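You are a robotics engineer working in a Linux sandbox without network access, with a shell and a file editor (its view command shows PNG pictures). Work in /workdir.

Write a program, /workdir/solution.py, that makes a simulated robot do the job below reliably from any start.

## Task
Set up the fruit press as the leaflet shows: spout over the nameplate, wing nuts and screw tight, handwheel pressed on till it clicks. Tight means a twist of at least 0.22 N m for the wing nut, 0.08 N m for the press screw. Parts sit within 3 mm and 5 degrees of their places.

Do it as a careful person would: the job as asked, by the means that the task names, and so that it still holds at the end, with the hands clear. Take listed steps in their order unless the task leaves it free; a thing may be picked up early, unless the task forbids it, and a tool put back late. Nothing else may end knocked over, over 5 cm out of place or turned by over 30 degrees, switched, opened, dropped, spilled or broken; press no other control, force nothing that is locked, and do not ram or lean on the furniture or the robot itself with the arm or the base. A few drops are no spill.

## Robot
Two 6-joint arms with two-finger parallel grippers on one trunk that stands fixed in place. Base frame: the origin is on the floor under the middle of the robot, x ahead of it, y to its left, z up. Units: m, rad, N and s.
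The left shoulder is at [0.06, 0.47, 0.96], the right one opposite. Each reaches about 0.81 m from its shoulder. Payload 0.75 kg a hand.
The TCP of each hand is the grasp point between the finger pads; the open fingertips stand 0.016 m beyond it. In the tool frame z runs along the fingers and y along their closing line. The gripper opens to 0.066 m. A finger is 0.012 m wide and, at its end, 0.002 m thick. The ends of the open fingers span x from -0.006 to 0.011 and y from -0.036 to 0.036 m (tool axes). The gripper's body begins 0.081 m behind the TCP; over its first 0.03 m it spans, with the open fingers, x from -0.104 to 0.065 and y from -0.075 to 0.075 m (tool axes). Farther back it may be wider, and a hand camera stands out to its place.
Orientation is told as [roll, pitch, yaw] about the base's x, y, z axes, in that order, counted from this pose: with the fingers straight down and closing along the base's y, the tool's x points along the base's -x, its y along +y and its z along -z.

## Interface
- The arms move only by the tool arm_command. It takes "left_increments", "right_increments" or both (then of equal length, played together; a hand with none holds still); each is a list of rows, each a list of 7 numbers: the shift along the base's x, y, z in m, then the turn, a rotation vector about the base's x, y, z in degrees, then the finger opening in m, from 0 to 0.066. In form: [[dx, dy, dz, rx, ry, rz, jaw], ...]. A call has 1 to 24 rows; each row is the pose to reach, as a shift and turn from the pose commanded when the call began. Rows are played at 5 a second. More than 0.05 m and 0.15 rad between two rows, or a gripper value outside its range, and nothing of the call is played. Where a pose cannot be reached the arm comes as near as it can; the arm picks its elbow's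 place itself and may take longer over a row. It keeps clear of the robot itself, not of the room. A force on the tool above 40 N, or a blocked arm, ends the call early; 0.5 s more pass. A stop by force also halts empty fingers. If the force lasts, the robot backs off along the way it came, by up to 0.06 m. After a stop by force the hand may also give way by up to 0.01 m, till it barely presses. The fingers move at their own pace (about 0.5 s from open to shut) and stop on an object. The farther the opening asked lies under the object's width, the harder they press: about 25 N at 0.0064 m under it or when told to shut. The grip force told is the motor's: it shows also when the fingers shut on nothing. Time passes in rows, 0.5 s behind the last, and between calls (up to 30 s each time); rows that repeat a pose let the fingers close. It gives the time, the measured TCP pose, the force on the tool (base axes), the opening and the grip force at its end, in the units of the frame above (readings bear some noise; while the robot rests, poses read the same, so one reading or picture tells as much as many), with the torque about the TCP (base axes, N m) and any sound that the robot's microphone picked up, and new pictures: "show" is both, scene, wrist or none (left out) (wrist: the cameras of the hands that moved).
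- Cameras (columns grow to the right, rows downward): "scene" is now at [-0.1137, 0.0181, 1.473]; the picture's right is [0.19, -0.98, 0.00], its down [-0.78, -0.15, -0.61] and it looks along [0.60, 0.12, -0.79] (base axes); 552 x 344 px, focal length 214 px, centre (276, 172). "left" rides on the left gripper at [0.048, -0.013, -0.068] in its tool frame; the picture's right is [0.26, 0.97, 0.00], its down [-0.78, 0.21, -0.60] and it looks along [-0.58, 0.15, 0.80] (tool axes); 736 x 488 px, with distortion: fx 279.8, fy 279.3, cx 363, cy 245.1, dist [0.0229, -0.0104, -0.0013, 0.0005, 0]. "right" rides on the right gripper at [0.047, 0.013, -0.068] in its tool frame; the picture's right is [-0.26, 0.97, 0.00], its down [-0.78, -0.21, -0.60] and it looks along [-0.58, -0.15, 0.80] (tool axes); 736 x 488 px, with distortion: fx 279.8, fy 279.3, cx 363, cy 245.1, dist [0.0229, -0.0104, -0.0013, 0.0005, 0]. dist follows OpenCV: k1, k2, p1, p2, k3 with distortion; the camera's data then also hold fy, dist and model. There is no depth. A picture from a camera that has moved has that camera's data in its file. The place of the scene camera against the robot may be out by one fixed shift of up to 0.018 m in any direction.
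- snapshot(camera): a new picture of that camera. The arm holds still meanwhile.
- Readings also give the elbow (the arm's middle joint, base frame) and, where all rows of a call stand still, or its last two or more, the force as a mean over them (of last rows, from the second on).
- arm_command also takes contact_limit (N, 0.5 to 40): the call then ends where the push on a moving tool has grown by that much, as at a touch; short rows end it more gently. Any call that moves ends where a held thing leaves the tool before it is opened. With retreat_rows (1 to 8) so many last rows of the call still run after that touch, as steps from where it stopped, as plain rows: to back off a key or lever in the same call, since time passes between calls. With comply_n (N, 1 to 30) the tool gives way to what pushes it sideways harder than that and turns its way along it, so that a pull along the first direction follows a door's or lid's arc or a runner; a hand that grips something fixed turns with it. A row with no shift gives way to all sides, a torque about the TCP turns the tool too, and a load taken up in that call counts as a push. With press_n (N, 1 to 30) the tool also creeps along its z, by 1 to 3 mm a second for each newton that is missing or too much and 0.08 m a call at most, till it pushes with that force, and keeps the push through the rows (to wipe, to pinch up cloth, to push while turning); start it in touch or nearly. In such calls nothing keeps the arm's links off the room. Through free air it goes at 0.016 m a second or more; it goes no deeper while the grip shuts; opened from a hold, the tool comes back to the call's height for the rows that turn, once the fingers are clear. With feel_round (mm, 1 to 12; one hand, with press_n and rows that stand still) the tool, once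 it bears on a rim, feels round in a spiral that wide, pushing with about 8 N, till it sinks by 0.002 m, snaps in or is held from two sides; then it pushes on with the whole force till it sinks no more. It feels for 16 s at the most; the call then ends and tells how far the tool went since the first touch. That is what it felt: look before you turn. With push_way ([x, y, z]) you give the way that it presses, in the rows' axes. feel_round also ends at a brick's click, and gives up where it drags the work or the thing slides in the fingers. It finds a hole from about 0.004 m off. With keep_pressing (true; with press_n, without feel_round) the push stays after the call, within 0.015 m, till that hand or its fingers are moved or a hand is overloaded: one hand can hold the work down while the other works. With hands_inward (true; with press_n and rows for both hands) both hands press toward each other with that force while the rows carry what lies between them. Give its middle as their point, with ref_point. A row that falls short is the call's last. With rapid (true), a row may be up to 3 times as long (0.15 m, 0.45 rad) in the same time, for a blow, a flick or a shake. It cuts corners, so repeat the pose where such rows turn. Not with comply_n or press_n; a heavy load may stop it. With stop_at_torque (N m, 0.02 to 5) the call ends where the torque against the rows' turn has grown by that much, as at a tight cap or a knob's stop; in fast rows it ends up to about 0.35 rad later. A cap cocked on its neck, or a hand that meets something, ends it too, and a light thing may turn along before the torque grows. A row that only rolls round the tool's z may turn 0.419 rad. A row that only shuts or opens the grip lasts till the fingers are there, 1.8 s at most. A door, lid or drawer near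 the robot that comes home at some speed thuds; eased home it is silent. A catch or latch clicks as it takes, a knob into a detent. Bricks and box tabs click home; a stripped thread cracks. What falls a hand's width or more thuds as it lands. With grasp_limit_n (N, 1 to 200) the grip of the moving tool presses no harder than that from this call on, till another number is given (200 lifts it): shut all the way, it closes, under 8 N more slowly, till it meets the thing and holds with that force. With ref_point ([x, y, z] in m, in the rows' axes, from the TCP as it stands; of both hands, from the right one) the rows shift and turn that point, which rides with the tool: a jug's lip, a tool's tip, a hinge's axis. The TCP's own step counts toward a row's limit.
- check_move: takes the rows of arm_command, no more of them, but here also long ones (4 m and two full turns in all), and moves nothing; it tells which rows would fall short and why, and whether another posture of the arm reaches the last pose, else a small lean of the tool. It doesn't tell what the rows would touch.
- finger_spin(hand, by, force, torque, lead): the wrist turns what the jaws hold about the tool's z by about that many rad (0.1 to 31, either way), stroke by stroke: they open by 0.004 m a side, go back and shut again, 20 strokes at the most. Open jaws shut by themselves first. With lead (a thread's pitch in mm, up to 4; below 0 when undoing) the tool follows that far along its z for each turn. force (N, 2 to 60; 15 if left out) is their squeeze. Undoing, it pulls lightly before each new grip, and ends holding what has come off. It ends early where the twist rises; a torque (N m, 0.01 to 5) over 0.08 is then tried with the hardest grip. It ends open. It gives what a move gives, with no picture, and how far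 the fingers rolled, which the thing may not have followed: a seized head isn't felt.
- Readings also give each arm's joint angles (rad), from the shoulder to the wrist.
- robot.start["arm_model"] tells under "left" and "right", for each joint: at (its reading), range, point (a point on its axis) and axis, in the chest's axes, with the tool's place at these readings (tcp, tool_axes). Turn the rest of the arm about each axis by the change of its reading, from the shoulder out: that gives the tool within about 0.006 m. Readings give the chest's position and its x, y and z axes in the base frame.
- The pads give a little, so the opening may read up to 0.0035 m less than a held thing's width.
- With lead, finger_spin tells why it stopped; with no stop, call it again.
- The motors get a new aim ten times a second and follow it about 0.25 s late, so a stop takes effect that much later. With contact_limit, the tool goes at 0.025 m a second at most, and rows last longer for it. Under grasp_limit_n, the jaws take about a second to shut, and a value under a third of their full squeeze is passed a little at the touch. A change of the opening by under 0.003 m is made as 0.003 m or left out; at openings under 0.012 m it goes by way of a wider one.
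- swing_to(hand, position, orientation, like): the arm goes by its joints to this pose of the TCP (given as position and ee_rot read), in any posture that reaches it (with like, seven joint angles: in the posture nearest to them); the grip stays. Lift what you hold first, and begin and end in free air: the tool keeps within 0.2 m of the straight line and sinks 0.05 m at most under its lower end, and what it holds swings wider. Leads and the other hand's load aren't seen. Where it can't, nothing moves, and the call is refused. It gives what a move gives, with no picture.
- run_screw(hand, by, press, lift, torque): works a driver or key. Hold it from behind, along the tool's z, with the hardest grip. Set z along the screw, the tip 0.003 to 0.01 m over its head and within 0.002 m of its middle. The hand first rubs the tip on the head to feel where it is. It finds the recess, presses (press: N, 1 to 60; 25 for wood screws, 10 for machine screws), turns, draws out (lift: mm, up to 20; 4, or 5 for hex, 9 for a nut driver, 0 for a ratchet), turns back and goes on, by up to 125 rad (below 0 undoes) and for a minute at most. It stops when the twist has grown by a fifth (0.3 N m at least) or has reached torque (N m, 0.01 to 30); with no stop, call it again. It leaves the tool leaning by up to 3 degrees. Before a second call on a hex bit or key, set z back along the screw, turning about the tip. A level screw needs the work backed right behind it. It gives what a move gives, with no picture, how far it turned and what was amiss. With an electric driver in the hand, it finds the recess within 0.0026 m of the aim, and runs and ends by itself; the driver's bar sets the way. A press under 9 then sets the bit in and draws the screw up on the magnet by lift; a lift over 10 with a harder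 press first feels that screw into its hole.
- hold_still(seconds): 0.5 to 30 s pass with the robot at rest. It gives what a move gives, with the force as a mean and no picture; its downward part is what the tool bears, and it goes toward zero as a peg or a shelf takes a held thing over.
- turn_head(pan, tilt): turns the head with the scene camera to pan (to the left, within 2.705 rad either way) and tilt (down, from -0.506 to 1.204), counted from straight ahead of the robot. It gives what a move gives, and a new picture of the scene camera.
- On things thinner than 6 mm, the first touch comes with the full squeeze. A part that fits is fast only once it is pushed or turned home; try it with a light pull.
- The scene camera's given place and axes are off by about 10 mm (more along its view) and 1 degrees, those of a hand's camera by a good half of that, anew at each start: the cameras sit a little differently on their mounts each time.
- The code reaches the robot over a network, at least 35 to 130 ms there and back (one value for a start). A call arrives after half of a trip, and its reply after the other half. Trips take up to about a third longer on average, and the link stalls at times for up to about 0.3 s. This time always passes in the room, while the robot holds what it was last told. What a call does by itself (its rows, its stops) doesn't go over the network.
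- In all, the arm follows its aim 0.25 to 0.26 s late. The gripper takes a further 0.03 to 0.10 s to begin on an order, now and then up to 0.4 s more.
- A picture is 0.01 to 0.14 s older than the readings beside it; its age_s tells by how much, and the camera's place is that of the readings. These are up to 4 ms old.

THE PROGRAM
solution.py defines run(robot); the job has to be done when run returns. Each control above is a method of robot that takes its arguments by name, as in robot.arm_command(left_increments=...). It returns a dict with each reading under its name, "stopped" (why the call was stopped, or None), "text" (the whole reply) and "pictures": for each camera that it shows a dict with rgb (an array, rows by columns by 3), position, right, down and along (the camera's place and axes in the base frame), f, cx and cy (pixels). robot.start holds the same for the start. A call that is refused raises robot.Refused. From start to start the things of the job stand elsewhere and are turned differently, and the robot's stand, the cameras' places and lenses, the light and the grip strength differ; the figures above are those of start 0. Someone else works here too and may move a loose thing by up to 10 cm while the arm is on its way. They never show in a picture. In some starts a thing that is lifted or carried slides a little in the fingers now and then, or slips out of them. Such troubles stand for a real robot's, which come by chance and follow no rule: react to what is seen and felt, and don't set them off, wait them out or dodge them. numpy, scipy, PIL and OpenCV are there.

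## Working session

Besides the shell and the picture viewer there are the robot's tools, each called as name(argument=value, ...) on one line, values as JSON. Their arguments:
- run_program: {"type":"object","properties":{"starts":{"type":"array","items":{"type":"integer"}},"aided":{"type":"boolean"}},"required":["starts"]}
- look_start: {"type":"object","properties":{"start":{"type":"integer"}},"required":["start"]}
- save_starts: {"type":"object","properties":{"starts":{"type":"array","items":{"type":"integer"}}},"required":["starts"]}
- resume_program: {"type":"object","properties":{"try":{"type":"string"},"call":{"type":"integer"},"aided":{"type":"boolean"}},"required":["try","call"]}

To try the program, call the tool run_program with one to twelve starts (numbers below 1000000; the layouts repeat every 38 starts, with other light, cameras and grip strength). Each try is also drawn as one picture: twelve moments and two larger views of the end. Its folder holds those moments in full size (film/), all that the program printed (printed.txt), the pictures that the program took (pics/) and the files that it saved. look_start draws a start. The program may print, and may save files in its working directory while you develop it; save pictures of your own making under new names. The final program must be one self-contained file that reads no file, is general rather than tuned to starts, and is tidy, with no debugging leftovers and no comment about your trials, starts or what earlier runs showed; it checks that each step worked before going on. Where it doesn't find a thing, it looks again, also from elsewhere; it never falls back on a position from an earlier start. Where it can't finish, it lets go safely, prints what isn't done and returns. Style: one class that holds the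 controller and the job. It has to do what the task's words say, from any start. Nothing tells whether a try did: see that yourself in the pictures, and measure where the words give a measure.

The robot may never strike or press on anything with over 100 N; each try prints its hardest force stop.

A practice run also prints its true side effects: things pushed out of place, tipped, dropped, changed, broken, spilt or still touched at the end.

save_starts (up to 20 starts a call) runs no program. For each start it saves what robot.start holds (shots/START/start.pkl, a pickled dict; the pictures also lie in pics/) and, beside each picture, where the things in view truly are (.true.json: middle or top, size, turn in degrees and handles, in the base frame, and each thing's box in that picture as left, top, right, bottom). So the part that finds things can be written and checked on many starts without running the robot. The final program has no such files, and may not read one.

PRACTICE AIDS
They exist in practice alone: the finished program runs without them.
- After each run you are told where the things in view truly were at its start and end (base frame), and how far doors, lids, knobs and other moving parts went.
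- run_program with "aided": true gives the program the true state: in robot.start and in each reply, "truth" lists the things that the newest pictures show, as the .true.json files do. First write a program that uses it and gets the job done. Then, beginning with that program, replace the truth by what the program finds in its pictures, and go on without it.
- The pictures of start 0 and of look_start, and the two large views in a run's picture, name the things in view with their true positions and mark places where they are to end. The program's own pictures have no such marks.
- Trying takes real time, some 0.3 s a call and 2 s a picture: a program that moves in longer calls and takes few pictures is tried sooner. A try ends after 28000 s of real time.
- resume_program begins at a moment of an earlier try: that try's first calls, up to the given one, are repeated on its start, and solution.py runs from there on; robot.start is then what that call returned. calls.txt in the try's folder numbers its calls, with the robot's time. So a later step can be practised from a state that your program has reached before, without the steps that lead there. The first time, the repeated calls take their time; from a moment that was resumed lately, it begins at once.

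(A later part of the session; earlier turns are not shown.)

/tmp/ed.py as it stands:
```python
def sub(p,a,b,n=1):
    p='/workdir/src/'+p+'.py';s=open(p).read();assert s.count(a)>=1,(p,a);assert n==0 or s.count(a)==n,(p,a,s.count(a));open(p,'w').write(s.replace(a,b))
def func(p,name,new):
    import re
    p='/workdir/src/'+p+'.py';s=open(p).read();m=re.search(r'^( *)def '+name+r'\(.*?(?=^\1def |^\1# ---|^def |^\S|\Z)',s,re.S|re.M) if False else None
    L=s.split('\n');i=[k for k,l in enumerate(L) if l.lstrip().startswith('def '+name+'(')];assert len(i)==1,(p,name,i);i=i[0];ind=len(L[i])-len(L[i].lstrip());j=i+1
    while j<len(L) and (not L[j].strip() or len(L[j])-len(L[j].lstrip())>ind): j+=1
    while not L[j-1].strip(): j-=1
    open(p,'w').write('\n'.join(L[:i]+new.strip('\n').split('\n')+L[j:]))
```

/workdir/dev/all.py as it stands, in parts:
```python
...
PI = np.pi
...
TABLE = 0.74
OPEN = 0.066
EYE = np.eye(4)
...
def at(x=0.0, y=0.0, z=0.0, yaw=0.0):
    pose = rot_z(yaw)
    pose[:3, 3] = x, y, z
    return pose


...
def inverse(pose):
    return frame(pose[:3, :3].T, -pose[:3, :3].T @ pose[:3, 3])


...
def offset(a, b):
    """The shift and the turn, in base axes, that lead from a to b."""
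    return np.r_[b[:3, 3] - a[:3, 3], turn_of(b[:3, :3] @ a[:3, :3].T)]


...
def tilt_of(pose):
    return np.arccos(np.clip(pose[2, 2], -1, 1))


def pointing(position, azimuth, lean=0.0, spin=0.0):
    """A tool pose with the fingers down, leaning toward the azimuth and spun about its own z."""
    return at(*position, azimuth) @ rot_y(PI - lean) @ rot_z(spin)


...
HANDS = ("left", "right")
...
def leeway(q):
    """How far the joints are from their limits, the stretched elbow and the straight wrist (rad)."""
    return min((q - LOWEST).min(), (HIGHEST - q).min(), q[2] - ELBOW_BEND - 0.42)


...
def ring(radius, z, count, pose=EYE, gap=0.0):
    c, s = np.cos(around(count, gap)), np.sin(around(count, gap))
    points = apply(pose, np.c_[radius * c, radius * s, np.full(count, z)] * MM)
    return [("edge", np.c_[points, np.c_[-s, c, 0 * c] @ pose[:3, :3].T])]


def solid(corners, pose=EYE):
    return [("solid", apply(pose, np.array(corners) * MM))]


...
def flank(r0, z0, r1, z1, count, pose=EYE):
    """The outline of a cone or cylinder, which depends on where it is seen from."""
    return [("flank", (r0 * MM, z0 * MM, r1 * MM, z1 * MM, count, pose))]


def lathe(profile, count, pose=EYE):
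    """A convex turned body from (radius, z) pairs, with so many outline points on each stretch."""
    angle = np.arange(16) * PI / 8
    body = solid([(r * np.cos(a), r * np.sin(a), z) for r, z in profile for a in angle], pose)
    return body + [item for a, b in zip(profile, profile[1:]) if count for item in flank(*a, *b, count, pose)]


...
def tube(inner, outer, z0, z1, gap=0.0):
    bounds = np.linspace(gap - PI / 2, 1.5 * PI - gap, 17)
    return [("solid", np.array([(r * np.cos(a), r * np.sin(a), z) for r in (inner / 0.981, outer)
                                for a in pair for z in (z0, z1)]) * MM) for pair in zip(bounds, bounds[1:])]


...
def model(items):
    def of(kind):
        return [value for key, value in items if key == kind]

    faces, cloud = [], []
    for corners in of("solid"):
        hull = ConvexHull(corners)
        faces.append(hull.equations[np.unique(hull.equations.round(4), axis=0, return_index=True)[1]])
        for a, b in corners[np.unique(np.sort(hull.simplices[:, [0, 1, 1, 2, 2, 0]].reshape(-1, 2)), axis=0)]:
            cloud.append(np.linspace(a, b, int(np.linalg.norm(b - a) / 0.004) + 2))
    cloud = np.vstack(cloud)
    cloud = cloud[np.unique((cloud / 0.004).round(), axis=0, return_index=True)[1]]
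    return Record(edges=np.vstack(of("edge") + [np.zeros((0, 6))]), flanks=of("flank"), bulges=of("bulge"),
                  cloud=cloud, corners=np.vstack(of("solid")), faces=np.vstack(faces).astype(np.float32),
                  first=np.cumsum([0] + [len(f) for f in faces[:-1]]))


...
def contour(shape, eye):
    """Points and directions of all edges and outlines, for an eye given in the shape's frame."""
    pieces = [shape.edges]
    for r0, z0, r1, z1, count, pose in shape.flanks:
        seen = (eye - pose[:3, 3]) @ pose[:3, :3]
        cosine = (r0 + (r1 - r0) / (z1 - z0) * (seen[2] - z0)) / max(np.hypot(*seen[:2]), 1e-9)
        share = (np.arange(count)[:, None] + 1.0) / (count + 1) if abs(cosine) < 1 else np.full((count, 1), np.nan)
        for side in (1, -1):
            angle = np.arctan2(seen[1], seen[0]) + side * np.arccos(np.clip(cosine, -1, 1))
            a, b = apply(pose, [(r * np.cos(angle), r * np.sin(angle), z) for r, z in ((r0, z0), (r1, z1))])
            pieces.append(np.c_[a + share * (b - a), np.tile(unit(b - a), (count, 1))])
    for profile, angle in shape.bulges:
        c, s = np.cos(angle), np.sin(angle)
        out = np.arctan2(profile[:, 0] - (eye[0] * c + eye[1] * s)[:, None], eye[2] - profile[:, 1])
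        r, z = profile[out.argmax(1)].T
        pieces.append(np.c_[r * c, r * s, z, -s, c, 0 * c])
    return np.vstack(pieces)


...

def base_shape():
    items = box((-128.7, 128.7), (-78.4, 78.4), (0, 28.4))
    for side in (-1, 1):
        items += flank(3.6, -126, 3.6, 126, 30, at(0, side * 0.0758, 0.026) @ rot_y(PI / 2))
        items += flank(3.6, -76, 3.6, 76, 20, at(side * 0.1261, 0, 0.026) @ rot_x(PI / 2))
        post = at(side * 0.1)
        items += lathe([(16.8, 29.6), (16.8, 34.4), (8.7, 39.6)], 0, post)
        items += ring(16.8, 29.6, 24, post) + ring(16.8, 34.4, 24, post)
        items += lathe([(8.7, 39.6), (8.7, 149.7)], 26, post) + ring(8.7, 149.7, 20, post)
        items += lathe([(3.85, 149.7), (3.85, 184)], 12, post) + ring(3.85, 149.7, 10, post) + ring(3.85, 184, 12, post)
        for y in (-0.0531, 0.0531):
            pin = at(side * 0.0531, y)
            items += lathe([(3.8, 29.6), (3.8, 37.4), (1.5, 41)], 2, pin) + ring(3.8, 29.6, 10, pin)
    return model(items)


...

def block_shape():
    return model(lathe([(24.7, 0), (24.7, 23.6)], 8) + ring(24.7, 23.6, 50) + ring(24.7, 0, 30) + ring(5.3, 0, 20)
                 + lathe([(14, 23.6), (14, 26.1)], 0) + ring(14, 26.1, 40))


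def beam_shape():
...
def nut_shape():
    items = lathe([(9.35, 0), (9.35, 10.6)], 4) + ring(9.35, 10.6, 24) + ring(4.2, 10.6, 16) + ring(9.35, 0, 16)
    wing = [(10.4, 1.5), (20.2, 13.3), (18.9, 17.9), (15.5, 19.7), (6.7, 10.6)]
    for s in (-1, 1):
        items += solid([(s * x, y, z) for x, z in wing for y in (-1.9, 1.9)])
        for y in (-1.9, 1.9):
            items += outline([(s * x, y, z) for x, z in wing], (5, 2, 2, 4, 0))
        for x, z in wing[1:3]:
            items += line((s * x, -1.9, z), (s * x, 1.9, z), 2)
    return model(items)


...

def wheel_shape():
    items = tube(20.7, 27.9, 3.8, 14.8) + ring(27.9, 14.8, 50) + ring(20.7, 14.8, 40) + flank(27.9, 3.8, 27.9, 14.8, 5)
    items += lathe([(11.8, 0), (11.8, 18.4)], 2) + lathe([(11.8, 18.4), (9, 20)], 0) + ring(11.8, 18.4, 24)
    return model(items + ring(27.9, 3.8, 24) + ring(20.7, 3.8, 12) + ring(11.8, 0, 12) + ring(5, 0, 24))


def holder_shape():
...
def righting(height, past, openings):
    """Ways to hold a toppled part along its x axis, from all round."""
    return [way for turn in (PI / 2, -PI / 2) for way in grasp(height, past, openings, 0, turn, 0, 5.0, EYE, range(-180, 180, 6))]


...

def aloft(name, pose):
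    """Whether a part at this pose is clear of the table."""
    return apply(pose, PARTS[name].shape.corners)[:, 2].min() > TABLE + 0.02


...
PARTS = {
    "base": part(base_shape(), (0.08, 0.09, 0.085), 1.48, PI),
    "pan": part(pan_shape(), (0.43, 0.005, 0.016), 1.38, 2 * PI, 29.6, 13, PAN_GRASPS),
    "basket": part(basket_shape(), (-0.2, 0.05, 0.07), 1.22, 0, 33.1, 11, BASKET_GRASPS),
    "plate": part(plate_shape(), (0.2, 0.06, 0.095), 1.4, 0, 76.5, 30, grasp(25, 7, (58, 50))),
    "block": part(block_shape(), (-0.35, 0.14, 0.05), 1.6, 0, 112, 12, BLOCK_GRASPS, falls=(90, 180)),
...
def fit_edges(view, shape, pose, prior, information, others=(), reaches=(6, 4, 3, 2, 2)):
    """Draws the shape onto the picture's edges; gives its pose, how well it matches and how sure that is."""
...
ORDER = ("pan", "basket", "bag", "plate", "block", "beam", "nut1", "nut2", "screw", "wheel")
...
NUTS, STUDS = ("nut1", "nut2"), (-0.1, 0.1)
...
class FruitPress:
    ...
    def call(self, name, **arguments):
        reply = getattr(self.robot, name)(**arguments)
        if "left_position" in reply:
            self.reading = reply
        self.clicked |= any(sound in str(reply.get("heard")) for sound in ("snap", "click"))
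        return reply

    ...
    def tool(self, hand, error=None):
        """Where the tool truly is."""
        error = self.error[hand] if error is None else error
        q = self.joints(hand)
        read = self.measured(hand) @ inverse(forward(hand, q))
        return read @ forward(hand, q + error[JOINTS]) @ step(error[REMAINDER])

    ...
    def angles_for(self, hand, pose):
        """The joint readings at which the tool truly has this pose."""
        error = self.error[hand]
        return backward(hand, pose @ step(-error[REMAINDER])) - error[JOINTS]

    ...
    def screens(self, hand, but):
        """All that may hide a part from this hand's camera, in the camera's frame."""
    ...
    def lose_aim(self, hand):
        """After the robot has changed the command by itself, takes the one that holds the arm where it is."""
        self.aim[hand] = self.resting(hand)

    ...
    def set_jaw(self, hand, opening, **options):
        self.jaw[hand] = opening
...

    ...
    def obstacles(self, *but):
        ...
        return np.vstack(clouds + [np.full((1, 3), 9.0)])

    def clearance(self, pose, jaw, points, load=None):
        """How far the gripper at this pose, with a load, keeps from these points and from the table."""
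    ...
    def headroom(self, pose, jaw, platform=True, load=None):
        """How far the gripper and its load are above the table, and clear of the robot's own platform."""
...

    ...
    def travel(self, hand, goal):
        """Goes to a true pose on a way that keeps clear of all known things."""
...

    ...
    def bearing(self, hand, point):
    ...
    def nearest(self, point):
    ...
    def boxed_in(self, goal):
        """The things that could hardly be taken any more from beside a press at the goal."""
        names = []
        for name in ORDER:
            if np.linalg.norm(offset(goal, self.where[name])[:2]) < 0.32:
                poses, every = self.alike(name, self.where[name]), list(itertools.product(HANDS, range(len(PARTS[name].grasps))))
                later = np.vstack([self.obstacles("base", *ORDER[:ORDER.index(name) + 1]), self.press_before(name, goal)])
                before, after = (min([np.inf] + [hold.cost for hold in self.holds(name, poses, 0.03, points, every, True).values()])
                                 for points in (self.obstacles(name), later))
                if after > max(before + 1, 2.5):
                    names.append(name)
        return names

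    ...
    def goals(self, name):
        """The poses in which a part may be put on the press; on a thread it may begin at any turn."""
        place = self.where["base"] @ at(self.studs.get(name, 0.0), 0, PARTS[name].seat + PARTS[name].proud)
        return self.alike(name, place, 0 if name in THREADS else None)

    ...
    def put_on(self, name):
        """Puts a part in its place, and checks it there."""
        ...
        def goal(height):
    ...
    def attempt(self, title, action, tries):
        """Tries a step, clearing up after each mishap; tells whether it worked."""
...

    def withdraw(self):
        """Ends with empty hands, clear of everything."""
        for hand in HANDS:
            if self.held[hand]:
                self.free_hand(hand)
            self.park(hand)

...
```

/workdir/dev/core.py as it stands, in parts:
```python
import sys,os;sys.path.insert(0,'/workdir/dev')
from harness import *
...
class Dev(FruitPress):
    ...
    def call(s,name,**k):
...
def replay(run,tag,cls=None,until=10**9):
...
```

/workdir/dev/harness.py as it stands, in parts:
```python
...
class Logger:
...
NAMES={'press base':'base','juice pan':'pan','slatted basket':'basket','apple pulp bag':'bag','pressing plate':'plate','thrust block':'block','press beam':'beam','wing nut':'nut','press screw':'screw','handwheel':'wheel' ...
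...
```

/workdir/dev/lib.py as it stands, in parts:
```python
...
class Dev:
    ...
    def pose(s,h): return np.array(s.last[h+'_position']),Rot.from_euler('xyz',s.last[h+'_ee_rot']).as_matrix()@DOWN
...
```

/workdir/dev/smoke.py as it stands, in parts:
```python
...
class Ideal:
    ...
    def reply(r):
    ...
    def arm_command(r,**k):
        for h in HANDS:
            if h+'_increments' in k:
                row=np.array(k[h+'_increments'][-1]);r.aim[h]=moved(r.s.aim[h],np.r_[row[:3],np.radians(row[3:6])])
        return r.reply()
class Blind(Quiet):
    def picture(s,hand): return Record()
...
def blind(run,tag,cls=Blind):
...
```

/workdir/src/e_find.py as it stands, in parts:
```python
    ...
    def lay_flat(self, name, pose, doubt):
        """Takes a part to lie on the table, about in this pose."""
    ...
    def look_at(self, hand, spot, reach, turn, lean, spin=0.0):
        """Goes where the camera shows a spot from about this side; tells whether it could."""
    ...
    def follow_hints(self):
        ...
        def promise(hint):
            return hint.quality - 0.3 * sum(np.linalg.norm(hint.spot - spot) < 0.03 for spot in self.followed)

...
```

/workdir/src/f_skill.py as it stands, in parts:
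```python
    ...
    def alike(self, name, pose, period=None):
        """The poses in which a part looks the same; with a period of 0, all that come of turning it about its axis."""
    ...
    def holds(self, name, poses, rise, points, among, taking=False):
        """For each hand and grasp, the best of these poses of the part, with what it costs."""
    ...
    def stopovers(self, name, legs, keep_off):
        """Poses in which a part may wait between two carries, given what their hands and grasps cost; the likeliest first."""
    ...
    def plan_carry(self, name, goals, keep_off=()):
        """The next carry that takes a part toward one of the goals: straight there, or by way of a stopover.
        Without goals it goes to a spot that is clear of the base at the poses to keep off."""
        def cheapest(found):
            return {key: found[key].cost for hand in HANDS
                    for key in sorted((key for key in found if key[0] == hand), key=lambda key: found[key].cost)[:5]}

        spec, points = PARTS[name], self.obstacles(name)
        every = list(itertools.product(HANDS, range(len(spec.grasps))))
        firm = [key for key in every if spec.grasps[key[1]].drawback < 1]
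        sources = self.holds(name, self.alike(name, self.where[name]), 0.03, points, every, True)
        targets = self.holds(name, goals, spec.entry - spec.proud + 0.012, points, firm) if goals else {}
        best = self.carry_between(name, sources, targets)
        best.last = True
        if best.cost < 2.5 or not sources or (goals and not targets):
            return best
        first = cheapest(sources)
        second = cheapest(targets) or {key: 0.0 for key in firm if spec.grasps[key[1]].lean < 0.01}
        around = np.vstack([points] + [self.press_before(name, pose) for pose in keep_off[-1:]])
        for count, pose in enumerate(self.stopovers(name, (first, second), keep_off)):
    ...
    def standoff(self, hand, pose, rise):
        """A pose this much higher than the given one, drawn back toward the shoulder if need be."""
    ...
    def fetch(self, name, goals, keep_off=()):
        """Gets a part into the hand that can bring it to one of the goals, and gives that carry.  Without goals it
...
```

```bash
cd /workdir; python3 - <<'E'
import sys; sys.path.insert(0,'/workdir/dev')
from ed import *
sub('b_parts','''def aloft(name, pose):''','''def choices(name, drawback=RIGHTING):
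    """The hands and grasps for a part that have less than this drawback."""
    return [(hand, index) for hand in HANDS for index, way in enumerate(PARTS[name].grasps) if way.drawback < drawback]


def aloft(name, pose):''')
sub('b_parts','''def base_shape():''','''RIGHTING = 5.0


def base_shape():''')
sub('b_parts','''0, turn, 0, 5.0, EYE, range(-180, 180, 6))]''','''0, turn, 0, RIGHTING, EYE, range(-180, 180, 6))]''')
sub('f_skill','''        every = list(itertools.product(HANDS, range(len(spec.grasps))))
        firm = [key for key in every if spec.grasps[key[1]].drawback < 1]
        sources = self.holds(name, self.alike(name, self.where[name]), 0.03, points, every, True)
''','''        firm = choices(name, 1)
        sources = self.holds(name, self.alike(name, self.where[name]), 0.03, points, choices(name), True)
''')
sub('f_skill','''        every = list(itertools.product(HANDS, range(len(spec.grasps))))
        sources = self.holds(name, self.alike(name, pose, None if pose[2, 2] < -0.95 else 2 * PI), 0.03, points, every, True)
''','''        poses = self.alike(name, pose) if pose[2, 2] < -0.95 else [pose]
        sources = self.holds(name, poses, 0.03, points, choices(name, np.inf), True)
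''')
sub('f_tow','''                poses, every = self.alike(name, self.where[name]), list(itertools.product(HANDS, range(len(PARTS[name].grasps))))
''','''                poses, every = self.alike(name, self.where[name]), choices(name)
''')
E
cd dev; cat > t41.py <<'E'
from core import *
from scipy.optimize import minimize
S=[]
class Q(Quiet):
    verbose=False
    def sight(s,hand,view,name,*a,**k):
        f=super().sight(hand,view,name,*a,**k)
        if name=='wheel' and f.good: S.append((view,f.pose,s.screens(hand,name),tilt_of(s.where[name])>3))
        return f
for run in ('042_start283','041_start249','042_start263','042_start257','042_start260'):
    s=replay(run,'screwt',Q);s.__dict__.setdefault('followed',[]);s.__dict__.setdefault('chance',np.random.default_rng(0))
    try: s.attempt('put',lambda:s.put_on('wheel'),3)
    except End: pass
print(len(S),[x[3] for x in S])
def shp(z0,r0,ri0,hub,bore):
    items = tube(20.7, 27.9, z0, 14.8) + ring(27.9, 14.8, 50) + ring(20.7, 14.8, 40) + flank(27.9, z0, 27.9, 14.8, 5)
    items += lathe([(11.8, 0), (11.8, 18.4)], 2) + lathe([(11.8, 18.4), (9, 20)], 0) + ring(11.8, 18.4, 24)
    return model(items + ring(r0, z0, 24) + ring(ri0, z0, 12) + ring(hub, 0, 12) + ring(bore, 0, 24))
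def sc(p):
    m=shp(*p);r=[fit_edges(v,m,P,P,np.diag(np.array([.002,.002,.002,.02,.02,.01])**-2.),o,(4,3,2,2)).score for v,P,o,fl in S]
    r=np.array(r);fl=np.array([x[3] for x in S]);return r[fl].mean().round(3),r[~fl].mean().round(3)
for z0 in (3,3.8,4.4,5,5.6): print(z0,[sc((z0,r0,20.7,11.8,b)) for r0 in (27.9,28.3) for b in (5,5.4)])
E
python3 t41.py 2>&1 | tail -8
```

```text
DIVERGED at 945 arm_command snapshot
put: the arm was stopped on its way
19 [np.False_, np.False_, np.True_, np.True_, np.False_, np.False_, np.True_, np.True_, np.False_, np.False_, np.False_, np.False_, np.False_, np.False_, np.False_, np.False_, np.False_, np.False_, np.False_]
3 [(np.float32(0.75), np.float32(0.88)), (np.float32(0.815), np.float32(0.88)), (np.float32(0.685), np.float32(0.84)), (np.float32(0.74), np.float32(0.84))]
3.8 [(np.float32(0.792), np.float32(0.877)), (np.float32(0.823), np.float32(0.877)), (np.float32(0.734), np.float32(0.853)), (np.float32(0.746), np.float32(0.853))]
4.4 [(np.float32(0.76), np.float32(0.878)), (np.float32(0.761), np.float32(0.878)), (np.float32(0.707), np.float32(0.87)), (np.float32(0.74), np.float32(0.87))]
5 [(np.float32(0.712), np.float32(0.867)), (np.float32(0.707), np.float32(0.867)), (np.float32(0.675), np.float32(0.866)), (np.float32(0.726), np.float32(0.866))]
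5.6 [(np.float32(0.62), np.float32(0.854)), (np.float32(0.632), np.float32(0.854)), (np.float32(0.649), np.float32(0.86)), (np.float32(0.67), np.float32(0.86))]
```

```bash
cd /workdir/dev; python3 - <<'E'
s=open('t41.py').read()
s=s[:s.index('for z0 in (3,')]+'''
p=[3.8,27.9,20.7,11.8,5.3];best=sum(sc(p))
for it in range(3):
    for i,st in enumerate((.4,.3,.4,.3,.2)):
        for d in (-1,1):
            while 1:
                q=list(p);q[i]+=d*st;v=sum(sc(q))
                if v>best+.001: p,best=q,v
                else: break
    print(np.round(p,2),sc(p))
'''
s=s.replace("tube(20.7, 27.9, z0, 14.8)","tube(max(20.7,ri0), min(27.9,r0), z0, 14.8)")
open('t41.py','w').write(s)
E
python3 t41.py 2>&1 | tail -3
```

```text
[ 3.4 27.9 20.7 12.1  5.5] (np.float32(0.837), np.float32(0.884))
[ 3.4 27.9 20.7 12.1  5.5] (np.float32(0.837), np.float32(0.884))
[ 3.4 27.9 20.7 12.1  5.5] (np.float32(0.837), np.float32(0.884))
```

```bash
cd /workdir; python3 - <<'E'
import sys; sys.path.insert(0,'/workdir/dev')
from ed import *
sub('a_geom','''def solid(corners''','''def underside(items):
    """Edges that count only when they are seen from below; from above they are lost in the shadow."""
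    return [("under", points) for _, points in items]


def solid(corners''')
sub('a_geom','''    return Record(edges=np.vstack(of("edge") + [np.zeros((0, 6))]), flanks=of("flank"), bulges=of("bulge"),''',
'''    return Record(edges=np.vstack(of("edge") + [np.zeros((0, 6))]), under=of("under"), flanks=of("flank"), bulges=of("bulge"),''')
sub('a_geom','''    pieces = [shape.edges]''','''    pieces = [shape.edges] + shape.under * bool(eye[2] < 0.03)''')
func('b_parts','block_shape','''
def block_shape():
    return model(lathe([(24.7, 0), (24.7, 23.6)], 8) + ring(24.7, 23.6, 50) + underside(ring(24.7, 0, 50) + ring(5.3, 0, 20))
                 + lathe([(14, 23.6), (14, 26.1)], 0) + ring(14, 26.1, 40))
''')
func('b_parts','wheel_shape','''
def wheel_shape():
    items = tube(20.7, 27.9, 3.4, 14.8) + ring(27.9, 14.8, 50) + ring(20.7, 14.8, 40) + flank(27.9, 3.4, 27.9, 14.8, 5)
    items += lathe([(11.8, 0), (11.8, 18.4)], 2) + lathe([(11.8, 18.4), (9, 20)], 0) + ring(11.8, 18.4, 24)
    return model(items + underside(ring(27.9, 3.4, 50) + ring(20.7, 3.4, 40) + ring(12.1, 0, 24) + ring(5.5, 0, 20)))
''')
sub('b_parts','''+ ring(9.35, 0, 16)
''','''+ ring(9.35, 0, 16)
    items += underside(ring(4.2, 0, 16))
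''')
E
cd dev; python3 t40.py "[('042_start283','screwt','wheel')]" 2>&1 | head -30 | cut -c1-200 & python3 t40.py "[('041_start249','screwt','wheel')]" 2>&1 | head -24 | cut -c1-200 > /tmp/b.txt; wait; cat /tmp/b.txt
```

```text
===== 042_start283
994 PLAN wheel right last 0.71 lean 12.0 drawback 0.0 0.3 s
998 sight right wheel 0.01 128 0.2 False [0. 0. 0.]
998 search right wheel 1.43 [ 0.26  -0.26   0.739] (False, np.float64(0.0))
1000 search right wheel 0.85 [ 0.261 -0.262  0.74 ] (False, np.float64(0.0))
1002 sight right block 0.84 24 0.4 True [ 0.2 -0.1 -0.3]
1002 search right wheel 1.85 [ 0.261 -0.261  0.74 ] (False, np.float64(0.0))
1002 PLAN wheel right last 0.74 lean 12.0 drawback 0.0 0.3 s
1004 sight right wheel 0.97 128 0.7 True [-0.1  0.8 -0.3]
1006 sight right wheel 0.98 128 0.6 True [-0.1  0.2 -0.3]
1013 hold wheel 0.91 121 [ 0.4  0.   0.2  0.7 -0.1 -0. ] w 0.0536
put: the arm was stopped on its way
1014 TROUBLE put the arm was stopped on its way
1024 search right wheel 2.06 [ 0.431 -0.386  0.76 ] (False, np.float64(180.0))
RIGHT 17.031511895146394 right source tool [ 0.4312 -0.3868  0.7599] [-0.5965 -0.3032 -0.7432] [ 0.2672  0.9452  1.2704 -0.055   1.6497 -0.219 ] goal [ 0.4989 -0.368   0.7735] 72.0 [ 0.      0.9135 -0
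1026 sight right wheel 0.87 204 1.4 True [ 0.4  0.2 -1. ]
1028 sight right wheel 0.82 198 1.6 True [ 0.4 -0.3 -1.5]
DIVERGED at 1036 arm_command snapshot
===== 041_start249
910 PLAN wheel right last 0.6 lean 12.0 drawback 0.0 0.2 s
914 sight right wheel 0.92 128 1.2 True [-1.2  0.7  0.1]
916 sight right wheel 0.9 128 0.3 True [0.  0.1 0.2]
923 hold wheel 0.87 119 [ 0.1 -0.3  0.7 -0.2 -0.2 -0. ] w 0.0542
put: the arm was stopped on its way
924 TROUBLE put the arm was stopped on its way
934 search right wheel 2.0 [ 0.481 -0.346  0.76 ] (False, np.float64(180.0))
RIGHT 16.962055867301878 right source tool [ 0.4809 -0.3462  0.7599] [-0.1703  0.7909 -0.5878] [-0.0879  0.8796  1.5756  0.9018  1.2947 -2.4115] goal [ 0.3879 -0.4693  0.7735] 72.0 [-0.809   0.     -0
936 sight right wheel 0.89 202 0.7 True [ 0.2  0.1 -0.7]
938 sight right wheel 0.88 197 0.4 True [0.2 0.1 0. ]
DIVERGED at 945 arm_command snapshot
```

```bash
cd /workdir; cat > dev/drops_exp.py <<'E'
from core import *
class Drops(Dev):
    sabotage=False
    def missing(s): return [n for n in super().missing() if n not in s.out]
    def play(s,hand,poses,**o):
        if s.sabotage and s.held[hand] and len(poses)>3:
            s.sabotage=False;r=int(s.rng.integers(1,min(len(poses),23)-1));poses=poses[:r+2]
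            steps=[offset(s.aim[hand],p) for p in poses]
            rows=[[*map(float,x[:3]),*map(float,np.degrees(x[3:])),float(s.jaw[hand]) if k<r-1 else OPEN] for k,x in enumerate(steps)]
            s.call('arm_command',**{hand+'_increments':rows});s.lose_aim(hand);s.set_jaw(hand,0.0);return False
        return super().play(hand,poses,**o)
    def truly(s,name):
        s.call('hold_still',seconds=1.5);T=s.call('snapshot',camera='scene').get('truth') or []
        return [(t['centre'],t['tilt']) for t in T if NAMES.get(t['name'])==name.rstrip('12')]
    def plan_righting(s,name,*a):
        c=super().plan_righting(name,*a)
        if c.cost<np.inf: s.log('RIGHT',name,c.hand,round(c.cost,1),np.degrees([tilt_of(c.source),tilt_of(c.goal)]).round(),c.goal[:2,3].round(2))
        return c
    def get(s,name):
        got=[]
        if s.attempt('get '+name,lambda:got.append(s.fetch(name,s.goals(name))),2):
            s.log('GOT',name,[(t['centre'],t['tilt']) for t in s.call('snapshot',camera=got[0].hand).get('truth') or [] if NAMES.get(t['name'])==name.rstrip('12')]);return got[0]
        s.attempt('clear it',s.clear_up,2);s.out.add(name);T=s.truly(name);s.log('OUT',name,T)
        for c,tilt in T:
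            if c[2]>.6 and (tilt>5 or len(T)==1 or c[2]>.756):
                for turn,lean in ((0,.15),(.8,.4),(-.8,.4)):
                    h=s.nearest(np.array(c))
                    try:
                        if s.look_at(h,np.array(c),.16,turn,lean): s.picture(h);s.log('PIC',name,c,tilt)
                    except RuntimeError: pass
        s.lost.pop(name,None)
    def drop(s,name,toss):
        carry=s.get(name)
        if not carry: return False
        hand=carry.hand
        try:
            if toss:
                spot=next(p for p in s.stopovers(name,[{(hand,0):0.}],()) if not aloft(name,p))[:3,3]
                s.travel(hand,pointing((*spot[:2],TABLE+s.rng.uniform(.1,.16)),s.bearing(hand,spot),s.rng.uniform(1.1,1.4)))
                s.set_jaw(hand,OPEN);s.set_jaw(hand,0.)
            else:
                s.sabotage=True;s.travel(hand,s.standoff(hand,carry.goal@inverse(s.held[hand].pose),PARTS[name].entry+.03))
        except RuntimeError as e: pass
        s.sabotage=False;s.log('DROP',name,'toss' if toss else 'slip',s.tool(hand)[:3,3].round(2),s.truly(name))
        s.attempt('clear it',s.clear_up,2);return True
    def work(s):
        s.out=set();s.rng=np.random.default_rng(int(s.reading['left_position'][0]*1e6))
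        for title,action in list(s.steps())[:4]:
            if not s.attempt(title,action,4): return
        whole=True
        for name,kinds in (('basket',[0]),('bag',[0]),('plate',[0]),('block',[0,1,1]),('beam',[0]),('wheel',[0,1,1]),('nut1',[0,0,1]),('nut2',[0,1,0])):
            if name=='nut1': s.studs=dict(zip(NUTS,STUDS))
            ok=all(s.drop(name,k) for k in kinds)
            if ok and whole and name in ORDER[:6]: whole=s.attempt('put on the '+name,lambda:s.put_on(name),3)
            elif ok:
                c=s.get(name)
                if c: s.attempt('clear it',s.clear_up,2)
            elif name in ORDER[:6]: whole=False
        s.attempt('withdraw',s.withdraw,2)
E
cat > solution.py <<'E'
import sys; sys.path.insert(0,'/workdir/dev')
from drops_exp import *
def run(robot):
    Drops(Logger(robot)).work()
E
cd dev; cat > /tmp/sm.py <<'E'
import sys;sys.path.insert(0,'/workdir/dev')
from smoke import *
from drops_exp import Drops
class B(Blind,Drops):
    def truly(s,n): return []
    def find_press(s): pass
    def find_missing(s):
        for n,p in list(s.lost.items()): s.lay_flat(n,at(.45,-.42,TABLE)@(PARTS[n].falls[s.k%2] if PARTS[n].falls and s.k<2 else PARTS[n].rest),.004);s.lost.pop(n);s.k+=1
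    def width(s,h): return s.jaw[h] if s.opened else max(s.jaw[h],.02)
    def drop(s,*a):
        r=super().drop(*a);return r
    def clear_up(s):
        s.opened=True
        try: super().clear_up()
        finally: s.opened=False
    def log(s,*a):
        if a[0] in('DROP','RIGHT','GOT','PLAN','TROUBLE'): print(*a)
s=blind('042_start283','platep',B);s.out=set();s.rng=np.random.default_rng(0);s.opened=False
Ideal.snapshot=lambda r,**k:r.reply()
for n in ('block','wheel'):
    s.k=0
    for t in (0,1): s.drop(n,t)
    s.get(n);s.clear_up()
E
python3 /tmp/sm.py 2>&1 | tail -30 | cut -c1-200
```

```text
PLAN block left last 0.01 lean 0.0 drawback 0.0 0.5 s
GOT block [([0.333, 0.392, 0.753], 0)]
DROP block slip [0.33 0.04 0.91] []
RIGHT block right 11.8 [90. 18.] [ 0.57 -0.31]
RIGHT block right 17.0 [180.  72.] [ 0.42 -0.38]
PLAN block right last 0.24 lean 6.0 drawback 0.0 0.6 s
GOT block [([0.333, 0.392, 0.753], 0)]
DROP block toss [ 0.46 -0.42  0.8 ] []
PLAN block right last 0.29 lean 6.0 drawback 0.0 0.7 s
GOT block [([0.333, 0.392, 0.753], 0)]
PLAN wheel right last 0.72 lean 12.0 drawback 0.0 0.4 s
GOT wheel [([0.356, -0.276, 0.75], 0)]
DROP wheel slip [ 0.39 -0.03  0.99] []
RIGHT wheel right 17.0 [180.  72.] [ 0.37 -0.34]
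PLAN wheel right last 0.63 lean 12.0 drawback 0.0 0.3 s
GOT wheel [([0.356, -0.276, 0.75], 0)]
DROP wheel toss [ 0.45 -0.42  0.8 ] []
PLAN wheel right last 0.73 lean 12.0 drawback 0.0 0.3 s
GOT wheel [([0.356, -0.276, 0.75], 0)]
```

```bash
cd /workdir/dev; python3 - <<'E'
s=open('drops_exp.py').read()
s=s.replace("""                s.travel(hand,pointing((*spot[:2],TABLE+s.rng.uniform(.1,.16)),s.bearing(hand,spot),s.rng.uniform(1.1,1.4)))
""","""                poses=[pointing((*spot[:2],TABLE+s.rng.uniform(.085,.13)),s.bearing(hand,spot)+s.rng.uniform(-1.2,1.2),s.rng.uniform(1.1,1.6)) for _ in range(300)]
                s.travel(hand,next((p for p in poses if leeway(s.angles_for(hand,p))>.1 and min(s.headroom(p,OPEN),s.clearance(p,OPEN,s.obstacles()))>.02),poses[0]))
""").replace("except RuntimeError as e: pass","except RuntimeError as e: s.log('TROUBLE',e)")
open('drops_exp.py','w').write(s)
E
python3 /tmp/sm.py 2>&1 | tail -30 | cut -c1-200; cd ..; cp -r src data/src043
```

```text
PLAN block left last 0.01 lean 0.0 drawback 0.0 0.5 s
GOT block [([0.333, 0.392, 0.753], 0)]
TROUBLE the arm was stopped on its way
DROP block slip [0.33 0.04 0.91] []
RIGHT block right 11.8 [90. 18.] [ 0.57 -0.31]
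RIGHT block right 17.0 [180.  72.] [ 0.42 -0.38]
PLAN block right last 0.24 lean 6.0 drawback 0.0 0.6 s
GOT block [([0.333, 0.392, 0.753], 0)]
DROP block toss [ 0.53 -0.36  0.83] []
PLAN block right last 0.24 lean 6.0 drawback 0.0 0.7 s
GOT block [([0.333, 0.392, 0.753], 0)]
PLAN wheel right last 0.72 lean 12.0 drawback 0.0 0.4 s
GOT wheel [([0.356, -0.276, 0.75], 0)]
TROUBLE the arm was stopped on its way
DROP wheel slip [ 0.39 -0.03  0.99] []
RIGHT wheel right 17.0 [180.  72.] [ 0.37 -0.34]
PLAN wheel right last 0.63 lean 12.0 drawback 0.0 0.3 s
GOT wheel [([0.356, -0.276, 0.75], 0)]
DROP wheel toss [ 0.47 -0.28  0.84] []
PLAN wheel right last 0.63 lean 12.0 drawback 0.0 0.3 s
GOT wheel [([0.356, -0.276, 0.75], 0)]
```

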